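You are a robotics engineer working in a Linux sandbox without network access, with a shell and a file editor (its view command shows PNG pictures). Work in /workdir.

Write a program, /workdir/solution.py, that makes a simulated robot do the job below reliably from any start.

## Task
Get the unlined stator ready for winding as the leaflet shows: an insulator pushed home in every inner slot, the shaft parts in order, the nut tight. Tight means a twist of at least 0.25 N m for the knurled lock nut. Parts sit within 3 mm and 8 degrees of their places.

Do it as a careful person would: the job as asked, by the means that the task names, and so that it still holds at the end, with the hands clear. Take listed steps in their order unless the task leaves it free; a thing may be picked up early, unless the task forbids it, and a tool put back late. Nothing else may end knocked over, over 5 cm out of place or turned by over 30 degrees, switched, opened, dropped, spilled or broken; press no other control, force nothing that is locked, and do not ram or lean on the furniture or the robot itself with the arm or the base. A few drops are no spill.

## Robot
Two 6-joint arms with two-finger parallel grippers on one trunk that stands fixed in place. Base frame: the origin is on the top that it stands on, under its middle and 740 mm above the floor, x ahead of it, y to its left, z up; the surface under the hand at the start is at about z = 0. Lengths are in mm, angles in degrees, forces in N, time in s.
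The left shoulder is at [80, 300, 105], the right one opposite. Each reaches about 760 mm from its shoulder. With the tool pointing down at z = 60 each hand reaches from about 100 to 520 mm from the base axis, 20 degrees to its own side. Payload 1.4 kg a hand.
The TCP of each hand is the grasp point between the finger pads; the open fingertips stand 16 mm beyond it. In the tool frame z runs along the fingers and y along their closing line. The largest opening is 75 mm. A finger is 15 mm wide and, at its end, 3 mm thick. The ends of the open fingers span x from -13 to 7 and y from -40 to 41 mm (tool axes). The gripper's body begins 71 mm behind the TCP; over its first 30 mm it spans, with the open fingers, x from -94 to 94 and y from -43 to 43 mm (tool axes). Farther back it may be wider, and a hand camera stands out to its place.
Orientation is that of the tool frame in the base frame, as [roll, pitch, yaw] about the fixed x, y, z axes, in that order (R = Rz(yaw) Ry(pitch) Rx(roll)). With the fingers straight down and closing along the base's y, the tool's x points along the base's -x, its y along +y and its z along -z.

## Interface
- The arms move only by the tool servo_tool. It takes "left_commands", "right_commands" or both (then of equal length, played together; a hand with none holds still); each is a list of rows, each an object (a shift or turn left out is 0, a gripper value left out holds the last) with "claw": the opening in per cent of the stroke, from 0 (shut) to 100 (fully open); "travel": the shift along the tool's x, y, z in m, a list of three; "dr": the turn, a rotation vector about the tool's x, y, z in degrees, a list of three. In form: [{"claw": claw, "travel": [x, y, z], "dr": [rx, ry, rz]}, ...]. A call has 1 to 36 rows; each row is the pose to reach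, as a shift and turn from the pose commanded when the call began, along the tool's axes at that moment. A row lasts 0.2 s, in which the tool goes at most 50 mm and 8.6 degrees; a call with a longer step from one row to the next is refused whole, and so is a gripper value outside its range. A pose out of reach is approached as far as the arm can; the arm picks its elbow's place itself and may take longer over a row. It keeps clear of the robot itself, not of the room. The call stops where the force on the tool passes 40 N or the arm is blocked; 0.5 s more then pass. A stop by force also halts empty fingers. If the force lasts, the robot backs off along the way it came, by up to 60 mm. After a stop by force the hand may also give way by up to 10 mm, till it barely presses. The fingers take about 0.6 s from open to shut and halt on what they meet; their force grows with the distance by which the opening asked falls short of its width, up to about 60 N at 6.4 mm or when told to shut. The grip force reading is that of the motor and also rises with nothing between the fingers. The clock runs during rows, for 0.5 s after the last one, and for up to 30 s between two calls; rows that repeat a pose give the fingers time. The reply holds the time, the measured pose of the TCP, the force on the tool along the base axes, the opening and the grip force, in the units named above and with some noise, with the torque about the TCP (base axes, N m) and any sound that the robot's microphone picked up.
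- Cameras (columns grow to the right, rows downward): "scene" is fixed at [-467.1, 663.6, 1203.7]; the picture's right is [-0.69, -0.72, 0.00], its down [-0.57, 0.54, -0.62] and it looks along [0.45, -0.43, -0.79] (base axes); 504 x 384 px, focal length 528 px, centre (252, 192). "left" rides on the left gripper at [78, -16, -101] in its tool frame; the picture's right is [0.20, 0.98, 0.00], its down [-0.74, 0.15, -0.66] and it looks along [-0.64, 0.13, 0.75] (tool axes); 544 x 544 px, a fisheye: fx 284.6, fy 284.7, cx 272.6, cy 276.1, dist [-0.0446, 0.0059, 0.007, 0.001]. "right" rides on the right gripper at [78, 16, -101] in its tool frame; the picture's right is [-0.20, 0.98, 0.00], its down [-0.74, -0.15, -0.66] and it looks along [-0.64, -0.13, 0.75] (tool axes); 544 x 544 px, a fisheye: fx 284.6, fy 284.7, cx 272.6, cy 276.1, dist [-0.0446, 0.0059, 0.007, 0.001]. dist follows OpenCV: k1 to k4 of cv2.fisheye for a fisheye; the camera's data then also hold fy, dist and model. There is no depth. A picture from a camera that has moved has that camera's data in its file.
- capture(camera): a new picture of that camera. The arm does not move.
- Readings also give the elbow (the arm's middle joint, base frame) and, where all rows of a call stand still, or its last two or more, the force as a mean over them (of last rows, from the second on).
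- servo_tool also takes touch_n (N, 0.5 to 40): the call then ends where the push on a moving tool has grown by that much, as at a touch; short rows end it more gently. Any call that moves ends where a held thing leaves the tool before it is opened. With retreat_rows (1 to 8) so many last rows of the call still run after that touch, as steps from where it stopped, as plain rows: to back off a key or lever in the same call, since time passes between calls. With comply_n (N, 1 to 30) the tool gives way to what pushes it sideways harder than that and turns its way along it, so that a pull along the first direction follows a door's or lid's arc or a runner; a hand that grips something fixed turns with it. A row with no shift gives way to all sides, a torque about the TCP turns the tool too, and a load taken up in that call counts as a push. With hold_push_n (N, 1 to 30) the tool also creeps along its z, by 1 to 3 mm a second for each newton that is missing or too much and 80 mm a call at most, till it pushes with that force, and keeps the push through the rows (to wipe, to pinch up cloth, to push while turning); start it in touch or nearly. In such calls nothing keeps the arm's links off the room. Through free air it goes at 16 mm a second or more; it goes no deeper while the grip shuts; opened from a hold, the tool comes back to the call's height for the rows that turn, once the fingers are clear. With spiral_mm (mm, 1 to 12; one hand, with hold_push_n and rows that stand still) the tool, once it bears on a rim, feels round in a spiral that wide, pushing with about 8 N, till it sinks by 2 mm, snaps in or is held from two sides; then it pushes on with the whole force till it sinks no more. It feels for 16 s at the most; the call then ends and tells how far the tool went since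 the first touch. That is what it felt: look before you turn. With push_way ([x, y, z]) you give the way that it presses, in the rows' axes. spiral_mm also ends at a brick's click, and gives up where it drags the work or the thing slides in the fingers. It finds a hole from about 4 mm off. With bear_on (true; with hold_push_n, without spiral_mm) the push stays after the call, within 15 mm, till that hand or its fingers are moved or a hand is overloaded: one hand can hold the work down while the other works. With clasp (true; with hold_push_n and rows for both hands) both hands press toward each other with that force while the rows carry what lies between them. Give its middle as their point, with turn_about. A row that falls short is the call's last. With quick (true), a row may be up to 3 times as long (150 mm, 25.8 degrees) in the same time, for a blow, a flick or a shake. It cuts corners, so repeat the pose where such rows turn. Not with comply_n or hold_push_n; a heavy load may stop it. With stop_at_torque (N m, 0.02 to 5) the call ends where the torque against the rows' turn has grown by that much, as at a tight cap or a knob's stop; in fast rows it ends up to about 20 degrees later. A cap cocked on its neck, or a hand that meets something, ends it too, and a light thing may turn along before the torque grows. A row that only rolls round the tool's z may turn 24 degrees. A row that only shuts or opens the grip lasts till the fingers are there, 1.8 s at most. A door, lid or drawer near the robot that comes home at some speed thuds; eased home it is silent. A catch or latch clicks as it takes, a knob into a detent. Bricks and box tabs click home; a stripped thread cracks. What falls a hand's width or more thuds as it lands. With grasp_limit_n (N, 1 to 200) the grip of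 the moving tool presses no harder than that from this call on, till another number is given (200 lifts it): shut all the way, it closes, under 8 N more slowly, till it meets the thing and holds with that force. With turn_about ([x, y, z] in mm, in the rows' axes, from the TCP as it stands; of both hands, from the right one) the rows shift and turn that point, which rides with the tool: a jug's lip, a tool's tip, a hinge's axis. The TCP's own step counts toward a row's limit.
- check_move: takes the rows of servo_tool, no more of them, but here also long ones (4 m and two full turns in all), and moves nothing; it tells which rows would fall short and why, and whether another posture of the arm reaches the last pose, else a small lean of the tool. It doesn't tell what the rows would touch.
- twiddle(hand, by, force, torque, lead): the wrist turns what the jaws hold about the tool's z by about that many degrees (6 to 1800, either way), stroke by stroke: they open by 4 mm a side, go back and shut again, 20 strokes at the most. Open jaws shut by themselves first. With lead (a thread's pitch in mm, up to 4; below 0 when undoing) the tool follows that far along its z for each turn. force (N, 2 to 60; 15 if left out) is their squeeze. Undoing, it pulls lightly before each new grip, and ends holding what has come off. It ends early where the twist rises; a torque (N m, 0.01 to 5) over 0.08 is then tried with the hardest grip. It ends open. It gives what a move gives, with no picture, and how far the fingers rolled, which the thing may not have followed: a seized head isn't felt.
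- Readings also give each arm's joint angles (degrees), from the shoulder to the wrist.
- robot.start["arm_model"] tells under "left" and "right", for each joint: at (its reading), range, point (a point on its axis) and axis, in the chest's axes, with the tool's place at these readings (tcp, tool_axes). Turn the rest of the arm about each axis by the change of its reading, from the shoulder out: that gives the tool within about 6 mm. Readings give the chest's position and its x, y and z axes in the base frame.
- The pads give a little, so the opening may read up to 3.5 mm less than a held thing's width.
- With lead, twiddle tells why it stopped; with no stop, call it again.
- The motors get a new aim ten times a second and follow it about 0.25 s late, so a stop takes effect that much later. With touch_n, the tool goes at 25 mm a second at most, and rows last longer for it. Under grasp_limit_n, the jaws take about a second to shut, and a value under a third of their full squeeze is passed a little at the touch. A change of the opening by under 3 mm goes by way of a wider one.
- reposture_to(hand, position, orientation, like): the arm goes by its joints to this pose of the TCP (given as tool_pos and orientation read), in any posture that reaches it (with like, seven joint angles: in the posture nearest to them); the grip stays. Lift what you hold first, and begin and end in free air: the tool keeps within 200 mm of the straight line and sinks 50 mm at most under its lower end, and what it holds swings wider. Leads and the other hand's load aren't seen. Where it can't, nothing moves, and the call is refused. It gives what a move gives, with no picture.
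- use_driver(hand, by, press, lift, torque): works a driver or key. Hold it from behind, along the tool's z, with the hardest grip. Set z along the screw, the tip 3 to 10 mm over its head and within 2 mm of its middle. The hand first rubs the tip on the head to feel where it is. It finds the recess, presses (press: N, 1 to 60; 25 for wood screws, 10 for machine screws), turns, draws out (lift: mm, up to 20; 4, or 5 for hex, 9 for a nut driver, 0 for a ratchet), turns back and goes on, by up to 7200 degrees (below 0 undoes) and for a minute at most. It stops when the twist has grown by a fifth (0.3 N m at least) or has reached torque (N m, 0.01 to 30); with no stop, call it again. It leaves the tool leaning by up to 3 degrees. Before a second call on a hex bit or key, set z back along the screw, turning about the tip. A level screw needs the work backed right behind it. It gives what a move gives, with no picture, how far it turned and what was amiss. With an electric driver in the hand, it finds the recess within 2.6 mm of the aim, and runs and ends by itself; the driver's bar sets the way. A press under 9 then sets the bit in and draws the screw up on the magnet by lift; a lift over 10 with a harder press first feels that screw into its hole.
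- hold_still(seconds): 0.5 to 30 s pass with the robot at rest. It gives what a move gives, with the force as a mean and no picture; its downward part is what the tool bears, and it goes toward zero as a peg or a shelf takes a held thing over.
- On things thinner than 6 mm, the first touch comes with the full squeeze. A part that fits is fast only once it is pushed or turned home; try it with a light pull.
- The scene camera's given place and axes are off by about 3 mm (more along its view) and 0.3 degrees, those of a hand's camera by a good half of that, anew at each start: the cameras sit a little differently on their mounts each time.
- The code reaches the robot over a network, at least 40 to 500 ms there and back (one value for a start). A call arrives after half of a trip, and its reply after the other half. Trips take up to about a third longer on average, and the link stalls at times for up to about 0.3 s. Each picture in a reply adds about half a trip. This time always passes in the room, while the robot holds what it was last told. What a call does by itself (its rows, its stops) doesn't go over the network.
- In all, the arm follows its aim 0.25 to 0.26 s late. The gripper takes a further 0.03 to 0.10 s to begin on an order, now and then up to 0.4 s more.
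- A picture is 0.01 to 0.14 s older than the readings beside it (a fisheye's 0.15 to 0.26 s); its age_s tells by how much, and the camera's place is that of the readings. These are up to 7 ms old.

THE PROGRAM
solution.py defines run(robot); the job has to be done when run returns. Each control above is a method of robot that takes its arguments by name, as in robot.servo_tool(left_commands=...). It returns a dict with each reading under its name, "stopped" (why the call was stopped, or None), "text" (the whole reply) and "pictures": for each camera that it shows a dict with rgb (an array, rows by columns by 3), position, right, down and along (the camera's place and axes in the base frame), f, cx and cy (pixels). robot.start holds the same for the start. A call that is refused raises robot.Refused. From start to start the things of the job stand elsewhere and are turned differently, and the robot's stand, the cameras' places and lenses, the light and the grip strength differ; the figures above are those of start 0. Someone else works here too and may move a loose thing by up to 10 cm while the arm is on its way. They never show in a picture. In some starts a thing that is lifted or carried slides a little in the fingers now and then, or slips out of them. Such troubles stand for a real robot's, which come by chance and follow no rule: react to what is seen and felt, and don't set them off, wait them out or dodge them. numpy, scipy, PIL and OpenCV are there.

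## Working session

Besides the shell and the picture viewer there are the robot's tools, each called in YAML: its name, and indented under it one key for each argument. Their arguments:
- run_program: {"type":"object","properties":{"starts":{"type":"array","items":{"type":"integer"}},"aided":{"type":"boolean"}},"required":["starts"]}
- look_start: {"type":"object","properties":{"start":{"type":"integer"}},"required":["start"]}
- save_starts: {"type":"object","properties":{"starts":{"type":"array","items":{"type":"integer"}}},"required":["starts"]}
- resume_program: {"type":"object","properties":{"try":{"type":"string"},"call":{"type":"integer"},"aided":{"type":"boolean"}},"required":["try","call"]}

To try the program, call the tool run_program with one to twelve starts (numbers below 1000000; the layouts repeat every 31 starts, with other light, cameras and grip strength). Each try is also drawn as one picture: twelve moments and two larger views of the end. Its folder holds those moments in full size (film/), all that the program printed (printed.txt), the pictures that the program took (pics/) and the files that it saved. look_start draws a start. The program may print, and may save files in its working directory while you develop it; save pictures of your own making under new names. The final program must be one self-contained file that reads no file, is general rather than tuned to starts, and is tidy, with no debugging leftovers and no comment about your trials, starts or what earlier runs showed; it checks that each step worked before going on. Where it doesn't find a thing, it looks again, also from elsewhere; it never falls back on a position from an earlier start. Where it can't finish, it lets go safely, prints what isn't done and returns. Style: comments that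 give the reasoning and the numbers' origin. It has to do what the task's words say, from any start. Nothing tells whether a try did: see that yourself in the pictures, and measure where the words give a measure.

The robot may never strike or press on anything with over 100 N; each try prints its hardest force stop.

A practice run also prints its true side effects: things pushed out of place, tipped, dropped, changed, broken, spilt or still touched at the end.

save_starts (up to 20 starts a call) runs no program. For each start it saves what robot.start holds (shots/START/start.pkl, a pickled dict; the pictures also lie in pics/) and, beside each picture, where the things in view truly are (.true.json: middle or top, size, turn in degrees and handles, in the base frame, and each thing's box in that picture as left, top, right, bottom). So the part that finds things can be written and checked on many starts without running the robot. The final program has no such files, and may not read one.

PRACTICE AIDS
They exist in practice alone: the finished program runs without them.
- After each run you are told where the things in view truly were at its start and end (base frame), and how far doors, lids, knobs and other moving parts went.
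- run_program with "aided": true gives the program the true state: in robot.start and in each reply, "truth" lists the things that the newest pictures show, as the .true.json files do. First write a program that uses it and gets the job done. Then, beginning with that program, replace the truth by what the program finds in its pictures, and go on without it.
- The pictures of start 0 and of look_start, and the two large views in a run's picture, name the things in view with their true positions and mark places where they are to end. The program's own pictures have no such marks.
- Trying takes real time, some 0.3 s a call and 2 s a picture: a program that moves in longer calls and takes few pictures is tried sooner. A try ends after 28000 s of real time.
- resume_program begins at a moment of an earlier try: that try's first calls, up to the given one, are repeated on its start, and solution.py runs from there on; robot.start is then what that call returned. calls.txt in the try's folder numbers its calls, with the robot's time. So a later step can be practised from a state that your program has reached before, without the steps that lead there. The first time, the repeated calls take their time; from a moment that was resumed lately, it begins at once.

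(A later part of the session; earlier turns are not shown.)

```bash
cd /workdir && ls && wc -l src/*.py dev/*.py && cat src/i_job.py
```

```text
dev
mk.sh
pics
runs
shots
solution.py
src
src_bak1
start0
tmp
   160 src/a_geometry.py
   122 src/b_shapes.py
   169 src/c_vision.py
   170 src/d_parts.py
   215 src/e_arm.py
    46 src/f_calibrate.py
   315 src/g_scene.py
   360 src/h_plan.py
   602 src/i_job.py
    31 dev/base0.py
    82 dev/base1.py
    80 dev/common.py
    16 dev/exp1.py
    18 dev/exp10.py
    20 dev/exp2.py
    28 dev/exp3.py
    16 dev/exp4.py
    13 dev/exp5.py
    17 dev/exp6.py
    20 dev/exp7.py
    34 dev/exp8.py
    30 dev/exp9.py
    22 dev/hooks.py
    61 dev/job.py
    20 dev/load.py
    59 dev/off.py
    15 dev/r1.py
    19 dev/r2.py
     6 dev/r3.py
     9 dev/spy.py
    27 dev/vis0.py
  2802 total
# --------------------------------------------------------------------- job

# Postures from which a hand's camera sees all of its half of the bench, with the hand over 200 mm up.
SURVEY = np.array([(0, 0, 85, 80, 90, 0), (40, 0, 85, 80, 90, 0), (62, 0, 85, 84, 85, 85), (25, 10, 75, 84, 85, 85),
                   (-15, 10, 75, 84, 85, 85), (-55, 10, 75, 84, 85, 85), (-85, -12, 96, 84, 90, -85),
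                   (-45, -12, 96, 84, 90, -85), (-5, -12, 96, 84, 90, -85), (35, -12, 96, 84, 90, -85),
                   (70, -12, 96, 84, 90, -85), (15, -25, 108, 86, 90, 0), (-50, -10, 92, 84, 90, 0)], float)
# Yaw, roll and least pitch of the hand for looking at one place from several sides.
VANTAGES = [(-80, -10, 20), (-60, 12, 15), (0, 0, 40), (0, 0, 18), (60, -12, 15), (80, 10, 20)]
NUT_TURNS = 8.0                        # the nut has 9 mm to go on a pitch of 1.5 mm; the rest is to spare
TIGHT = 0.42                           # N m: the task's 0.25 and what the friction in the reading may vary
PATIENCE = 30                          # steps without progress; a part that is regrasped thrice takes eight


def vantages(arm, point, lowest, kinds=VANTAGES):
    """Postures that have this point in the middle of the picture, with the tool no lower than that."""
    postures, bearing = [], heading(point - shoulder(arm.side))
    for yaw, roll, least in kinds:
        for pitch, distance in itertools.product(range(least, 61, 6), range(125, 300, 20)):
            R = rot_z(bearing) @ rot_y(-pitch) @ rot_x(roll) @ rot_z(yaw) @ DOWN
            tool = Pose(point - R @ [25, 0, distance], R)
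            if tool.p[2] > lowest and distance < 129 + 4 * (pitch - least) and arm.room(arm.solve(tool)) > 3:
                postures.append(arm.solve(tool))
                break
    return postures


class Job:
    def __init__(self, robot):
        self.arms = [Arm(robot, "left"), Arm(robot, "right")]
        self.scene = self.planner = None
        self.arm = self.arms[0]            # the one at work; the other is parked
        self.held = None                   # the step whose part is in the hand
        self.inspected = self.slots_checked = self.tight = False

    # ---- getting about

    def go(self, goal, rest=2):
        """Take the working arm, with what it holds, clear of everything to these joint angles."""
        way = None if goal is None else route(self.arm, goal, self.scene.obstacles(), self.held and self.held.load)
        if way is None:
            raise Mishap(f"the {self.arm.name} hand has no clear way")
        self.arm.travel(way, rest)

    def change_to(self, arm):
        if arm is not self.arm:
            self.go(PARK, 0)
            self.arm = arm

    # ---- looking

    def survey(self):
        """Find the stator, learn the arms' errors from how it shows, and find all the parts."""
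        stator, sightings, views = None, [], []

        def sweep(arm, postures):
            nonlocal stator
            for angles in postures:
                arm.travel([angles], 2)
                views.append(arm.look())
                found = search_stator(views[-1], stator)
                if found is not None:
                    stator = found
                    sightings.append(Sighting(views[-1], stator))
            arm.travel([PARK])

        # Straight up at first, then pitched outward, as the wrist can't stay upright any higher.
        for arm in self.arms:
            up = [raised(arm, arm.tool, height) for height in (25, 55, 85)]
            arm.travel(up + [PARK] * (arm is not self.arm))
        for arm in self.arms:
            sweep(arm, SURVEY)
        if stator is None:
            raise Mishap("the stator is nowhere to be seen")
        for arm in self.arms:
            stator = calibrate(self.arms, stator, sightings)
            if norm((stator.p - shoulder(arm.side))[:2]) < 680:
                sweep(arm, vantages(arm, stator.p + CORE_TOP * UP, 200))
        self.scene = Scene(calibrate(self.arms, stator, sightings))
        # An arm that has hardly seen the stator is still degrees out, and is left parked.
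        self.arms = [arm for arm in self.arms if sum(s.arm is arm for s in sightings) >= 4]
        log('sightings', [sum(s.arm is arm for s in sightings) for arm in self.arms], 'stator', self.scene.stator.p)  #DBG
        if not self.arms:
            raise Mishap("the stator shows in too few pictures")
        self.arm, self.planner = self.arms[0], Planner(self.scene, self.arms)
        views = [view for view in views if view.arm in self.arms]
        for view in views:
            view.pose = view.stance.camera(view.arm.model)
        self.scene.map_bench(views)
        self.scene.search(views)

    def tour(self, point, lowest):
        """Views of a point from several sides."""
        views = []
        for kinds in (VANTAGES[1::2], VANTAGES[::2]):
            for angles in vantages(self.arm, point, lowest, kinds):
                if len(views) < 3 and route(self.arm, angles, self.scene.obstacles(), self.held and self.held.load) is not None:
                    self.go(angles)
                    views.append(self.arm.look())
        return views

    def seek(self, thing, point):
        """Look round this point of the bench for a thing that isn't where it should be."""
        scene = self.scene
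        others = scene.things = [other for other in scene.things if other is not thing]
        others, self.arm.claw = list(others), 75.0
        scene.update(self.tour(point * [1, 1, 0], 105))
        for found in scene.things:
            if found.shape is thing.shape and found not in others:
                log('found', found.shape.name, found.middle, found.pose.R[2, 2], found.floor, found.match)  #DBG
                # It keeps its record, so that what has failed with it isn't tried again and again.
                thing.doubted = norm(found.middle - thing.middle) < 8
                thing.pose, thing.floor = found.pose, found.floor
                scene.things[scene.things.index(found)] = thing
                break

    def look_everywhere(self):
        views = []
        for arm in sorted(self.arms, key=lambda arm: arm is not self.arm):
            self.change_to(arm)
            arm.claw = 75.0
            self.go(PARK, 0)
            for angles in SURVEY:
                arm.travel([angles], 2)
                views.append(arm.look())
        self.scene.update(views)

    def inspect(self):
        """See from several sides where the stator stands now, and what is in it and on it."""
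        scene, yaw, places = self.scene, heading(self.scene.stator.R[:, 0]), []
        if self.held is None:
            self.change_to(min(self.arms, key=lambda arm: norm(shoulder(arm.side) - scene.stator.p) - 120 * (arm is self.arm)))
            self.arm.claw = 75.0
        views = self.tour(scene.stator.p + CORE_TOP * UP, 200)
        for view in views:
            reckoned = view.pose
            found = scene.stator if lock_on_stator(view, scene.stator) else search_stator(view)
            if found is not None:
                found = reckoned * view.pose.inv() * found
                places.append([*found.out(CORE_TOP * UP)[:2], yaw + wrap(heading(found.R[:, 0]) - yaw, SLOT_STEP)])
            view.pose = reckoned
        if not places:
            raise Mishap("the stator is nowhere to be seen")
        shift, turn = stator_frame(np.mean(places, 0)).apart(scene.stator)
        log('inspect', len(views), np.array(places) - [*scene.stator.p[:2], yaw])  #DBG
        if shift > 2.0 or turn > 1.5:
            scene.stator = stator_frame(np.mean(places, 0))
        views = [view for view in views if lock_on_stator(view, scene.stator)]
        for view in views: spy(view, NUT, scene.seat(GUARD), 'inspect')  #DBG
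        if len(views) >= 2:
            scene.take_stock(views)
        self.inspected = True
        return views

    def sight_stator(self, view):
        """Lock a view on the stator. Gives the map from the scene to the arm's own reckoning there.

        If the hand hides too much of it, the reckoning alone is good to a millimetre after an inspection.
        """
        reckoned = view.pose
        if lock_on_stator(view, self.scene.stator):
            log('lock', len(view.eyelets[0]), (reckoned * view.pose.inv()).out(self.scene.stator.p + CORE_TOP * UP) - self.scene.stator.p - CORE_TOP * UP)  #DBG
        elif not self.inspected:
            self.inspect()
            raise Mishap("the stator didn't show where it was, and has been looked at again")
        return reckoned * view.pose.inv()

    def hover(self, tool):
        """Come down beside the shaft, having seen from above it that the stator is still there. Gives the view."""
        self.go(raised(self.arm, tool, 45), 1)
        self.sight_stator(self.arm.look())
        self.go(self.arm.solve(tool))
        return self.arm.look()

    def sight_load(self, view):
        """See how the part sits in the jaws: they centre it, but it may have slid or swung between them."""
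        step, shape = self.held, self.held.thing.shape
        if not self.holds_well():
            raise Mishap(f"the {shape.name} has turned in the jaws")
        tool = view.pose * view.arm.model.seat.inv()
        part, (x, y, z), still = tool * step.tool.inv(), tool.R.T, np.zeros(3)
        # Its distance from the camera hardly shows in a picture, and is left as the grasp gave it.
        across = np.cross(y, part.out(shape.middle) - view.pose.p)
        ways = [np.r_[across / norm(across), still], np.r_[0.6 * y, still], np.r_[still, 2.5 * y]]
        log('prior', pose_miss(step.grasp.tool * tool.inv() * part, Pose([0, 0, 0])))  #DBG
        spy(view, shape, part, 'prior')  #DBG
        match, part = refine(view, shape, part, np.array(ways), tool.out(PINCH), cost=0.004, least=0.2)
        log('in hand', match, pose_miss(step.grasp.tool * tool.inv() * part, Pose([0, 0, 0])))  #DBG
        spy(view, shape, part, 'hand')  #DBG
        if shape is PLATE:
            turn, clarity = notch_turn(view, part)
            log('notches', turn, clarity)  #DBG
            part = turned(part, turn * (clarity > 0.3))
        step.tool = part.inv() * tool

    # ---- taking and putting down

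    def holds_well(self, width=None):
        """Whether the jaws span the part as planned. The pads give, so they read up to 3.5 mm less."""
        return -4.5 < self.arm.opening - (width or self.held.grasp.width) < 2.0

    def pick(self, step):
        """Take the step's part, unless a close look shows that it has to be planned anew."""
        arm, thing, grasp, shape = step.arm, step.thing, step.grasp, step.thing.shape
        self.change_to(arm)
        cloud, gap = self.scene.obstacles(thing), 0.5 - self.planner.daring
        tool = self.planner.on_bench(step.hold, shape, thing.pose, thing.floor, cloud, 3.0, gap + 2)[1]
        arm.claw = grasp.opening
        self.go(overlook(arm, tool, grasp.opening, cloud))
        before, view = thing.pose, arm.look()
        seen = self.scene.confirm(thing, view)
        spy(view, shape, thing.pose, 'pick')  #DBG
        log('close look', seen, pose_miss(thing.pose, before))  #DBG
        if not seen and not thing.doubted:
            self.seek(thing, thing.middle)
            return
        tool, way_out = thing.pose * before.inv() * tool, self.planner.way_out(shape, thing.pose, thing.floor)
        shift, turn = thing.pose.apart(before)
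        if shift > 10 or turn > 20 or self.planner.ease(arm, [tool, tool.moved(way_out)], grasp.opening, cloud, 0.5, gap) is None:
            return
        if arm.tool.apart(tool)[1] > 8:
            self.go(raised(arm, tool, 35), 0)
        arm.settle(tool, 0.7 * way_out, 1.4)
        arm.grip(0, grasp_limit_n=25 if shape is INSULATOR else 40)
        log('width', arm.opening, grasp.width)  #DBG
        # A part that is gripped aslant may well turn, and is only to be put down anyway.
        if not self.holds_well(grasp.width) and not (grasp.cost >= ASLANT and arm.opening > 8):
            if arm.opening < 3 and not seen:
                self.scene.mirages.append((shape, thing.middle))
            arm.grip(grasp.opening)
            arm.shift(way_out)
            self.seek(thing, thing.middle)
            raise Mishap(f"the jaws didn't close on the {shape.name}")
        self.scene.things.remove(thing)
        # The part is held as far off as the hand stood, except across the jaws, which centre it.
        off = tool.inv() * arm.tool
        self.held, step.tool = step, grasp.tool * Pose(off.p * [1, 0, 1], off.R)
        arm.burden, self.inspected, thing.doubted = WEIGHTS[shape], False, False
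        arm.shift(way_out, 5)

    def let_go(self, opening):
        self.held, self.arm.burden = None, 0.0
        self.arm.grip(opening)

    def shelve(self):
        """Give up on what the held part was to do: it goes back on the bench."""
        step = self.held
        self.planner.failed[step.hold, step.target] += 2
        plan = self.planner.relay(step.thing, step.hold)
        step.target, step.tries = step.thing.pose if plan is None else plan.target, 0

    def put_down(self):
        """Set the part on the bench, level, for another grasp."""
        arm, step, shape = self.arm, self.held, self.held.thing.shape
        floor = round(step.target.out(shape.corners)[:, 2].min())
        way = self.planner.on_bench(step.hold, shape, step.target, floor, self.scene.obstacles(step.thing), 0.5, -3.0)
        if way is None:
            raise Mishap(f"there is no room to put the {shape.name} down")
        part = way[1] * step.grasp.tool.inv()
        self.go(raised(arm, way[1], 30))
        if self.holds_well():
            self.sight_load(arm.look())
        tool = part * step.tool
        arm.settle(tool.moved(8 * UP), 10 * UP, 2.0)
        arm.press([tool.moved(h * UP) for h in (5, 2, 0, 0, 0)], [-f * UP for f in (0, 0, 0, 1, 2)], step.tool.into([0, 0, 0]))
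        shift = (arm.tool.p - tool.p) * [1, 1, 0]
        log('put down', pose_miss(arm.tool, tool))  #DBG
        arm.press([tool], [0 * UP], PINCH)
        self.let_go(max(step.grasp.opening, arm.opening + 14))
        step.thing.pose, step.thing.floor = part.moved(shift), floor
        self.scene.things.append(step.thing)
        arm.shift(24 * UP)
< truncated lines 316-328 >
...w deep the part is.
        """
        shape = self.held.thing.shape
        ahead, dip = (-mouth.R[:, 0], 4.0) if shape is INSULATOR else (mouth.R[:, 0], 3.0)
        self.arm.settle(tilted(shape, mouth, TILT, SLIDE, -2) * self.held.tool, 10 * UP, 1.1)
        ways = [(TILT, SLIDE, depth) for depth in (0, dip - 1.5, dip)] + [(TILT, slide, dip) for slide in (4, 2, 0.5, 0.5)] \
            + [(tilt, 0.3, dip) for tilt in (8, 5, 2, 0, 0)]
        forces = [0 * UP, 0 * UP, -UP] + [push * ahead - UP for push in (0.3, 0.6, 1, 1.5)] + [ahead - 2 * UP] * 5
        part = self.bear([tilted(shape, mouth, *way) for way in ways], forces)
        log('upright', pose_miss(mouth.inv() * part, Pose([0, 0, 0])))  #DBG
        return mouth.p[2] - part.p[2]

    def line_slot(self):
        arm, step, k = self.arm, self.held, self.held.target
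        view = self.hover(self.scene.slot(k).moved(HOVER * UP) * step.tool)
        slot = self.sight_stator(view) * self.scene.slot(k)
        self.sight_load(view)
        depth = self.feel_in(slot)
        if depth < 5:
            # The narrow end is caught, so a turn about it brings the wide end over the slot.
            toe = Pose([-TEARDROP_LENGTH, 0, 0])
            wiggle = [(turned(slot * toe, yaw) * toe.inv()).moved(-6 * UP) for yaw in (0, 3, 6, 8, 5, 2, 0, -3, -6, -8, -5, -2, 0)]
            depth = slot.p[2] - self.bear(wiggle, [-2 * UP] * len(wiggle)).p[2]
            log('wiggled', depth)  #DBG
        if depth > 4:
            part = self.bear([slot.moved(-down * UP) for down in (7, 9, INSERT_DEPTH, INSERT_DEPTH)], [-UP] * 4)
            depth = slot.p[2] - part.p[2]
            log('down', pose_miss(slot.inv() * part, Pose([0, 0, 0])))  #DBG
        if depth < INSERT_DEPTH - 3:
            raise Mishap(f"the insulator didn't go into slot {k}")
        self.let_go(step.grasp.width + 6)
        self.scene.lined.add(k)
        self.scene.proud.add(k)
        arm.shift(16 * UP)
        self.push_home(k, slot, step.grasp.tool.R)

    def push_home(self, k, slot, axes):
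        """Press on the cuff with the fingertips, held a little apart so that they bear on its rim."""
        arm, tip = self.arm, min(FINGERTIP, key=lambda tip: tip @ axes[2])
        # Tips that lie across the cuff bear on the flank under their lower corner.
        aside = 0.85 * axes[1] @ (tip - FINGERTIP.mean(0))
        home = slot * Pose([-6, aside, INSULATOR.height - BODY_LENGTH] - axes @ tip, axes)
        arm.claw = 4.0
        arm.follow(arm.line(arm.tool, home.moved(18 * UP), 8), 2)
        arm.press([home.moved(h * UP) for h in (14, 10, 6, 3, 0, 0, 0, 0)], [-f * UP for f in (0, 0, 0, 0, 1, 3, 6, 8)], tip)
        left = arm.tool.p[2] - home.p[2]
        log('pushed', pose_miss(home.inv() * arm.tool, Pose([0, 0, 0]))[:3], 'left', left)  #DBG
        arm.follow(arm.line(home, home.moved(24 * UP), 8))
        # With no cuff under them, the 8 N would have taken the tips over 3 mm deeper.
        if not -2.5 < left < 1.5:
            self.inspect()
            raise Mishap(f"the insulator in slot {k} didn't feel home")
        self.scene.proud.discard(k)

    def push_again(self, k):
        costs = self.planner.goals(INSULATOR, {k})
        if not costs:
            raise Mishap(f"slot {k} is out of reach")
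        arm, grasp = hold = min(costs, key=lambda hold: costs[hold][k] + hold[1].cost)
        self.planner.failed[hold, k] += 0.5
        self.change_to(arm)
        arm.claw = 4.0
        slot = self.sight_stator(self.hover(self.scene.slot(k).moved(20 * UP) * grasp.tool)) * self.scene.slot(k)
        self.push_home(k, slot, grasp.tool.R)

    def thread(self):
        """Put a shaft part over the shaft's top and lead it down to its seat."""
        arm, step, shape = self.arm, self.held, self.held.thing.shape
        costs = self.planner.on_shaft(arm, step.tool, shape, np.arange(SLOTS) * SLOT_STEP)
        if not costs:
            raise Mishap(f"the {shape.name} can't be threaded on with this grasp")
        turn = min(costs, key=costs.get)
        if shape is NUT:
            # It starts as far anticlockwise as it can, for a long first stroke.
            turns = self.planner.stroke(arm, step.tool, SHAFT_TOP + 3) or [turn]
            turn = max(costs, key=lambda turn: wrap(turn - np.mean(turns)) - 20 * costs[turn])
        top = turned(self.scene.stator, turn).moved(SHAFT_TOP * UP)
        self.go(arm.solve(top.moved(20 * UP) * step.tool))
        view = arm.look()
        top = self.sight_stator(view) * top
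        self.sight_load(view)
        if shape is NUT:
            return self.start_nut(top, (turn - turns[-1] + 20) % 360 - 20)
        depth = self.feel_in(top)
        travel = SHAFT_TOP - self.scene.seat(shape).p[2]
        while depth < travel - 1.0:
            aim = min(travel, depth + 12)
            part = self.bear([top.moved(-down * UP) for down in np.linspace(depth, aim, 5)[1:]], [-UP] * 4, 2)
            log('lower', aim, pose_miss(top.inv() * part, Pose([0, 0, 0])))  #DBG
            if top.p[2] - part.p[2] < aim - 1.5:
                stir = [1.5 * polar(1.0, angle) - 2 * UP for angle in range(0, 720, 60)] + [-2 * UP]
                part = self.bear([part.moved(-UP)] * len(stir), stir)
                log('stir', pose_miss(top.inv() * part, Pose([0, 0, 0])))  #DBG
            if top.p[2] - part.p[2] < depth + 1:
                break
            depth = top.p[2] - part.p[2]
        if depth < travel - 2.5:
            arm.shift((depth + 10) * UP)
            raise Mishap(f"the {shape.name} didn't go down the shaft")
        for _ in range(3 * (shape is PLATE)):
            view = arm.look()
            lock_on_stator(view, self.scene.stator)
            turn, clarity = notch_turn(view, self.scene.seat(PLATE))
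            log('notches at seat', turn, clarity)  #DBG
            if abs(turn) < 2.5 or clarity < 0.3:
                break
            part = self.bear([turned(part, -turn)] * 2, [-UP] * 2)
        self.let_go(step.grasp.width + 4)
        self.scene.stack.append(shape)
        arm.shift((travel + 10) * UP, 10)

    def start_nut(self, top, sweep):
        """Set the nut on the shaft's top, turn it clockwise by sweep under a light push, and try it with a pull."""
        arm = self.arm
        arm.settle(top.moved(2 * UP) * self.held.tool, 8 * UP, 1.1)
        self.bear([top] * 4, [-push * UP for push in range(4)], 2)
        parts = [turned(top, -turn) for turn in np.linspace(0, sweep, math.ceil(abs(sweep) / 6) + 1)]
        low = self.bear(parts, [-3 * UP] * len(parts), 2).p[2]
        lifted = self.bear(parts[-1:] * 3, [0 * UP, 2 * UP, 4 * UP], 2).p[2] - low
        log('nut started', sweep, low - top.p[2], 'lifted', lifted)  #DBG
        # A loose nut would have followed the 4 N by over 2 mm.
        if lifted > 1.7:
            raise Mishap("the nut's thread didn't take")
        self.bear(parts[-1:] * 2, [-UP] * 2)
        self.let_go(48)
        self.scene.stack.append(NUT)
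        arm.shift(20 * UP)

    def wind(self, tools, down):
        """Turn the nut through these tool poses under a push. Gives the twist against that, friction included."""
        try:
            self.arm.press(tools, [-down * UP] * len(tools), PINCH, 2)
        except Mishap:
            # Jaws that slip round a seated nut are reported as having lost it.
            if "left the tool" not in str(self.arm.reply["stopped"]):
                raise
            return math.inf
        return self.arm.torque[2]

    def tighten(self):
        """Run the nut down in strokes, with so light a grip that the jaws slip when it seats; then pull it tight."""
        arm, tool, turns = self.planner.nut_hold(self.arm)
        if len(turns) < 5:
            raise Mishap("there is no room to turn the nut")
        self.change_to(arm)
        arm.claw, middle = 48.0, len(turns) // 2
        self.go(raised(arm, turned(self.scene.stator, turns[middle]).moved(NUT_GRIP_LEVEL * UP) * tool, 34))
        base = self.sight_stator(arm.look()) * self.scene.stator.moved(NUT_GRIP_LEVEL * UP)
        tools = [turned(base, turn) * tool for turn in turns]
        arm.settle(tools[middle], 20 * UP, 2.0)
        at, idle, seated = middle, [], False
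        for _ in range(math.ceil(NUT_TURNS * 360 / (turns[0] - turns[-1]))):
            arm.follow([arm.solve(tool) for tool in tools[at::-1]], 2)
            if arm.adrift:
                arm.settle(tools[0], 4 * UP, 2.0)
            at = 0
            arm.grip(0, grasp_limit_n=60 if seated else 15)
            if not self.holds_well(2 * NUT.radius):
                arm.grip(48)
                self.scene.stack.remove(NUT)
                raise Mishap("the nut isn't on the shaft")
            # Seated, the thread stiffens by 0.025 N m a degree, so it is turned on by one step of 6 degrees
            # at a time. A push of 15 N keeps the stator from turning along.
            was_seated, rising = seated, 0
            while at < len(tools) - 1 and seated == was_seated and not self.tight:
                last = min(len(tools) - 1, at + (1 if seated else 9))
                twist, at = self.wind(tools[at + 1:last + 1], 15 if seated else 3), last
                friction = np.median(idle) if len(idle) > 2 else 0.08
                log('wind', at, seated, twist, friction, arm.tool.p - tools[at].p, arm.opening)  #DBG
                if not seated:
                    idle.append(twist)
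                    seated = twist > friction + 0.1
                elif twist < math.inf:
                    rising += twist > friction + 0.3
                    self.tight = twist > friction + TIGHT or rising > 2
            if was_seated:
                arm.press([tools[at]], [0 * UP], PINCH)
            arm.grip(48)
            if self.tight:
                break
        arm.shift(30 * UP)
        match, rise = rise_over(self.inspect(), NUT, self.scene.seat(NUT), np.arange(-3, 12, 0.25))
        log('nut height', match, rise)  #DBG
        if not self.tight or match > LIKELY and rise > 2:
            self.tight = False
            raise Mishap("the nut isn't down on the collar")

    # ---- the whole

    def undone(self):
        """What is still to be done, in its order."""
        empty = SLOTS - len(self.scene.lined) if self.scene else SLOTS
        return [f"line {empty} of the slots"] * (empty > 0) + ["push the insulators home"] * bool(empty or self.scene.proud) \
            + [f"put on the {shape.name}" for shape in SHAFT_PARTS[len(self.scene.stack) if self.scene else 0:]] \
            + ["tighten the nut"] * (not self.tight)

    def fetch(self, shape):
        if not any(thing.shape is shape for thing in self.scene.things):
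            self.inspect()
            if self.scene.missing(shape) > 0:
                self.look_everywhere()
            if self.scene.missing(shape) > 0 and not any(thing.shape is shape for thing in self.scene.things):
                self.scene.mirages = []
                raise Mishap(f"no {shape.name} is to be seen")
            return
        step = self.planner.next_step(shape, self.arm)
        if step is None:
            self.look_everywhere()
            raise Mishap(f"no {shape.name} is within reach")
        log_step(self, step)  #DBG
        step.thing.failures += 1
        self.planner.failed[step.thing, step.hold] += 1
        self.pick(step)

    def deliver(self):
        step = self.held
        if step.tries >= 3 or step.target in self.scene.lined:
            self.shelve()
        step.tries += 1
        if isinstance(step.target, Pose):
            self.put_down()
        elif step.target is None:
            self.thread()
        else:
            self.line_slot()

    def advance(self):
        """Do the next thing that has to be done."""
        scene = self.scene
        if self.held is None: checkpoint(self)  #DBG
        if self.held is not None:
            self.deliver()
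        elif scene.proud:
            self.push_again(min(scene.proud))
        elif len(scene.lined) < SLOTS:
            self.fetch(INSULATOR)
            self.slots_checked = False
        elif not self.slots_checked:
            self.inspect()
            self.slots_checked = not scene.proud
        elif len(scene.stack) < len(SHAFT_PARTS):
            self.fetch(SHAFT_PARTS[len(scene.stack)])
        else:
            self.tighten()

    def back_off(self):
        """Rise from where the hand has got to: clear of the shaft if it holds a ring that may be on it."""
        arm = self.arm
        on_shaft = norm((arm.tool.out(PINCH) - self.scene.stator.p)[:2]) < 20
        height = max(SHAFT_TOP + 45 - arm.tool.p[2], 0) if on_shaft else 24.0 * (arm.tool.p[2] < 130)
        steps = [raised(arm, arm.tool, h) for h in np.arange(6, height + 1, 6)]
        if steps and steps[0] is not None:
            arm.follow([angles for angles in steps if angles is not None])

    def recover(self):
        """After a mishap, back off and find out what has become of the part."""
        arm, step = self.arm, self.held
        if step is None:
            if arm.claw == 0:
                arm.grip(min(75.0, arm.opening + 12))
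            self.back_off()
            return
        arm.grip(0)
        place = arm.tool.p
        if arm.opening < 3:
            self.let_go(4)
            self.back_off()
            if norm((place - self.scene.stator.p)[:2]) < CORE_RADIUS + 30:
                self.inspect()
            if self.scene.missing(step.thing.shape) > 0:
                self.seek(step.thing, place)
            return
        self.back_off()
        if not self.holds_well() and not isinstance(step.target, Pose):
            self.shelve()

    def work(self):
        """Go on until all is done, or until nothing has come of many steps in a row."""
        self.survey()
        self.carry_on()

    def carry_on(self):
        best, idle = 0, 0
        while not self.tight:
            try:
                self.advance()
            except Mishap as mishap:
                print(mishap)
                log('MISHAP', mishap)  #DBG
                with contextlib.suppress(Mishap):
                    self.recover()
            done = len(self.scene.lined) + len(self.scene.stack)
            best, idle = max(best, done), (idle + 1) * (done <= best)
            if idle > PATIENCE:
                return

    def finish(self):
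        """Put down what is still held, and take the hands clear."""
        if self.held is not None:
            with contextlib.suppress(Mishap):
                self.shelve()
                self.put_down()
        if self.held is not None:
            self.let_go(75.0)
        if self.scene is not None:
            with contextlib.suppress(Mishap):
                self.back_off()
                self.go(PARK, 0)


def run(robot):
    job = Job(robot)
    try:
        job.work()
    except Mishap as mishap:
        print(mishap)
    job.finish()
    print("Not done: " + "; ".join(job.undone()) if job.undone() else "The stator is ready for winding.")
```

```bash
cd /workdir && cat mk.sh && cat dev/job.py dev/r3.py dev/hooks.py && cat dev/resume.json
```

```text
#!/bin/sh
# usage: mk.sh [dev files...]   (no arguments: the clean final build)
cd /workdir
if [ $# -eq 0 ]; then cat src/*.py | grep -v '#DBG$' > solution.py; else cat src/*.py "$@" > solution.py; fi
python3 -c "import ast;ast.parse(open('solution.py').read())" && wc -l solution.py
# ---- dev harness for the job ----
import json as _json, os as _os
np.set_printoptions(suppress=True, precision=1, linewidth=200)
_R = None; _shots = []
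_ALL = SHAFT_PARTS + [INSULATOR]
def log(*a):
    print('   ', _R.n, *[round(float(x), 2) if isinstance(x, (float, np.floating)) else x for x in a])
def log_step(job, st):
    R = st.grasp.tool.R; tg = st.target
    print('STEP n=%d t=%.0f' % (_R.n, job.arm.reply['time']), st.thing.shape.name, st.thing.middle, 'up' if st.thing.upright else 'lying', st.arm.name,
          'yaw %d lean %d' % (heading(-R[:, 0]), round(math.degrees(math.acos(-R[2, 2])))), '->', ('bench', tg.p, 'up' if tg.R[2, 2] > .9 else 'lying') if isinstance(tg, Pose) else tg)
def spy(view, shape, pose, tag):
    _R.note(tag=tag, shape=_ALL.index(shape), pose=(pose.p, pose.R), cam=(view.pose.p, view.pose.R), arm=view.arm.name, opening=view.opening, errors=view.arm.model.errors)
    if tag == 'prior': return
    u = np.round(view.pixels(pose.out(shape.middle))); half = 70 if shape is INSULATOR else 105; k = 210 / half / 1.5
    im = cv2.resize(cv2.getRectSubPix(view.rgb, (2 * half,) * 2, tuple(map(float, np.clip(u, 0, 543)))), (280, 280), interpolation=cv2.INTER_CUBIC)
    P, N = outline(view, shape, pose); ok = view.shows(pose.out(P))
    for p, o in zip((view.pixels(pose.out(P)) - u + half) * k - 0.5, ok): cv2.circle(im, tuple(np.round(p).astype(int)), 1, (255, 0, 255) if o else (255, 255, 0), -1)
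    cv2.putText(im, '%d %s' % (_R.n, tag), (2, 14), 0, 0.5, (255, 255, 0)); cv2.imwrite('spy_%04d_%s.jpg' % (_R.n, tag), im[:, :, ::-1])
def _P(p): return (p.p, p.R)
def checkpoint(job):
    sc = job.scene
    st = dict(arms={a.name: (a.model.errors, a.command, a.trim, a.way, a.claw, a.adrift, a.doubt) for a in job.arms}, arm=job.arm.name, stator=_P(sc.stator),
              things=[(_ALL.index(t.shape), _P(t.pose), t.floor, t.failures) for t in sc.things], lined=sc.lined, stack=[_ALL.index(s) for s in sc.stack],
              clear=np.packbits(sc.clear), behind=np.packbits(sc.behind), racks=[_P(r) for r in sc.racks], boards=sc.boards)
    _pickle.dump(st, open('state_%d.pkl' % _R.n, 'wb'))
def restore(job, path):
    st = _pickle.load(open(path, 'rb')); job.arms = [a for a in job.arms if a.name in st['arms']]
    for a in job.arms:
        e, a.command, a.trim, a.way, a.claw, a.adrift, a.doubt = st['arms'][a.name]; a.model = ArmModel(a.side, e)
        if a.name == st['arm']: job.arm = a
    sc = job.scene = Scene(Pose(*st['stator'])); job.planner = Planner(sc, job.arms); sh = MAP.shape[:2]
    for i, p, f, n in st['things']: sc.things.append(Thing(_ALL[i], Pose(*p), f)); sc.things[-1].failures = n
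    sc.lined, sc.stack, sc.racks, sc.boards = set(st['lined']), [_ALL[i] for i in st['stack']], [Pose(*r) for r in st['racks']], st['boards']
    sc.clear, sc.behind = (np.unpackbits(st[k])[:sh[0] * sh[1]].reshape(sh) > 0 for k in ('clear', 'behind'))
def _entries(run):
    f = open('/workdir/runs/%s/log.pkl' % run, 'rb')
    while True:
        try: yield _pickle.load(f)
        except EOFError: return
def begin(robot):
    """Job, surveyed or restored as /workdir/dev/resume.json says: [[run, call], ...]."""
    global _R
    _R = _Spy(robot); job = Job(_R)
    if robot.start['time'] > 1:
        def off(c):
            es = [e for e in _entries(c[0]) if e['n'] <= c[1] and 'left_tool_pos' in e.get('reply', {})]
            if not es: return 50
            e = es[-1]
            return sum(norm(np.array(e['reply'][k]) - robot.start[k]) for k in ('left_tool_pos', 'right_tool_pos')) + abs(e['reply']['time'] - robot.start['time'])
        run, n = min(_json.load(open('/workdir/dev/resume.json')), key=off); _R.n = n; print('resumed', run, n, off((run, n)))
        m = max(k for k in (int(f[6:-4]) for f in _os.listdir('/workdir/runs/' + run) if f.startswith('state_')) if k <= n)
        restore(job, '/workdir/runs/%s/state_%d.pkl' % (run, m))
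        for e in _entries(run):
            if e['call'] == 'servo_tool' and m < e['n'] <= n:
                for a in job.arms:
                    rows = e['args'].get(a.name + '_commands')
                    if rows:
                        a.command = inverse(a.side, forward(a.side, a.command) * Pose(np.array(rows[-1]['travel']) * 1000, from_rotvec(rows[-1]['dr']))); a.claw = rows[-1]['claw'] * 0.75; job.arm = a
    else: job.survey()
    return job
def run(robot):
    import traceback
    job = begin(robot)
    try: job.carry_on()
    except Exception: traceback.print_exc(); return
    job.finish(); print('END', job.undone(), job.arm.reply['time'])


# ---- development only ----
import pickle as _pickle, time as _time
np.set_printoptions(suppress=True, precision=2, linewidth=170)
class _Spy:
    def __init__(s, robot):
        s._r = robot; s.start = robot.start; s.Refused = robot.Refused; s.log = []; s.n = 0; s.f = open('log.pkl', 'wb'); s.tag = ''
        s._dump(dict(call='start', n=0, reply=s._strip(robot.start)))
    def _strip(s, r):
        r = dict(r)
        if 'pictures' in r: r['pictures'] = {c: dict(p, rgb=cv2.imencode('.jpg', p['rgb'][:, :, ::-1], [cv2.IMWRITE_JPEG_QUALITY, 98, cv2.IMWRITE_JPEG_SAMPLING_FACTOR, cv2.IMWRITE_JPEG_SAMPLING_FACTOR_444])[1]) for c, p in r['pictures'].items()}
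        return r
    def _dump(s, e): _pickle.dump(e, s.f); s.f.flush()
    def note(s, **kw): s._dump(dict(call='note', n=s.n, **kw))
    def __getattr__(s, name):
        f = getattr(s._r, name)
        def g(**kw):
            t = _time.time(); r = f(**kw); s.n += 1; s.last = r
            s._dump(dict(call=name, n=s.n, args=kw, reply=s._strip(r), real=_time.time() - t, tag=s.tag))
            return r
        return g
[["019_start0",289]]
```

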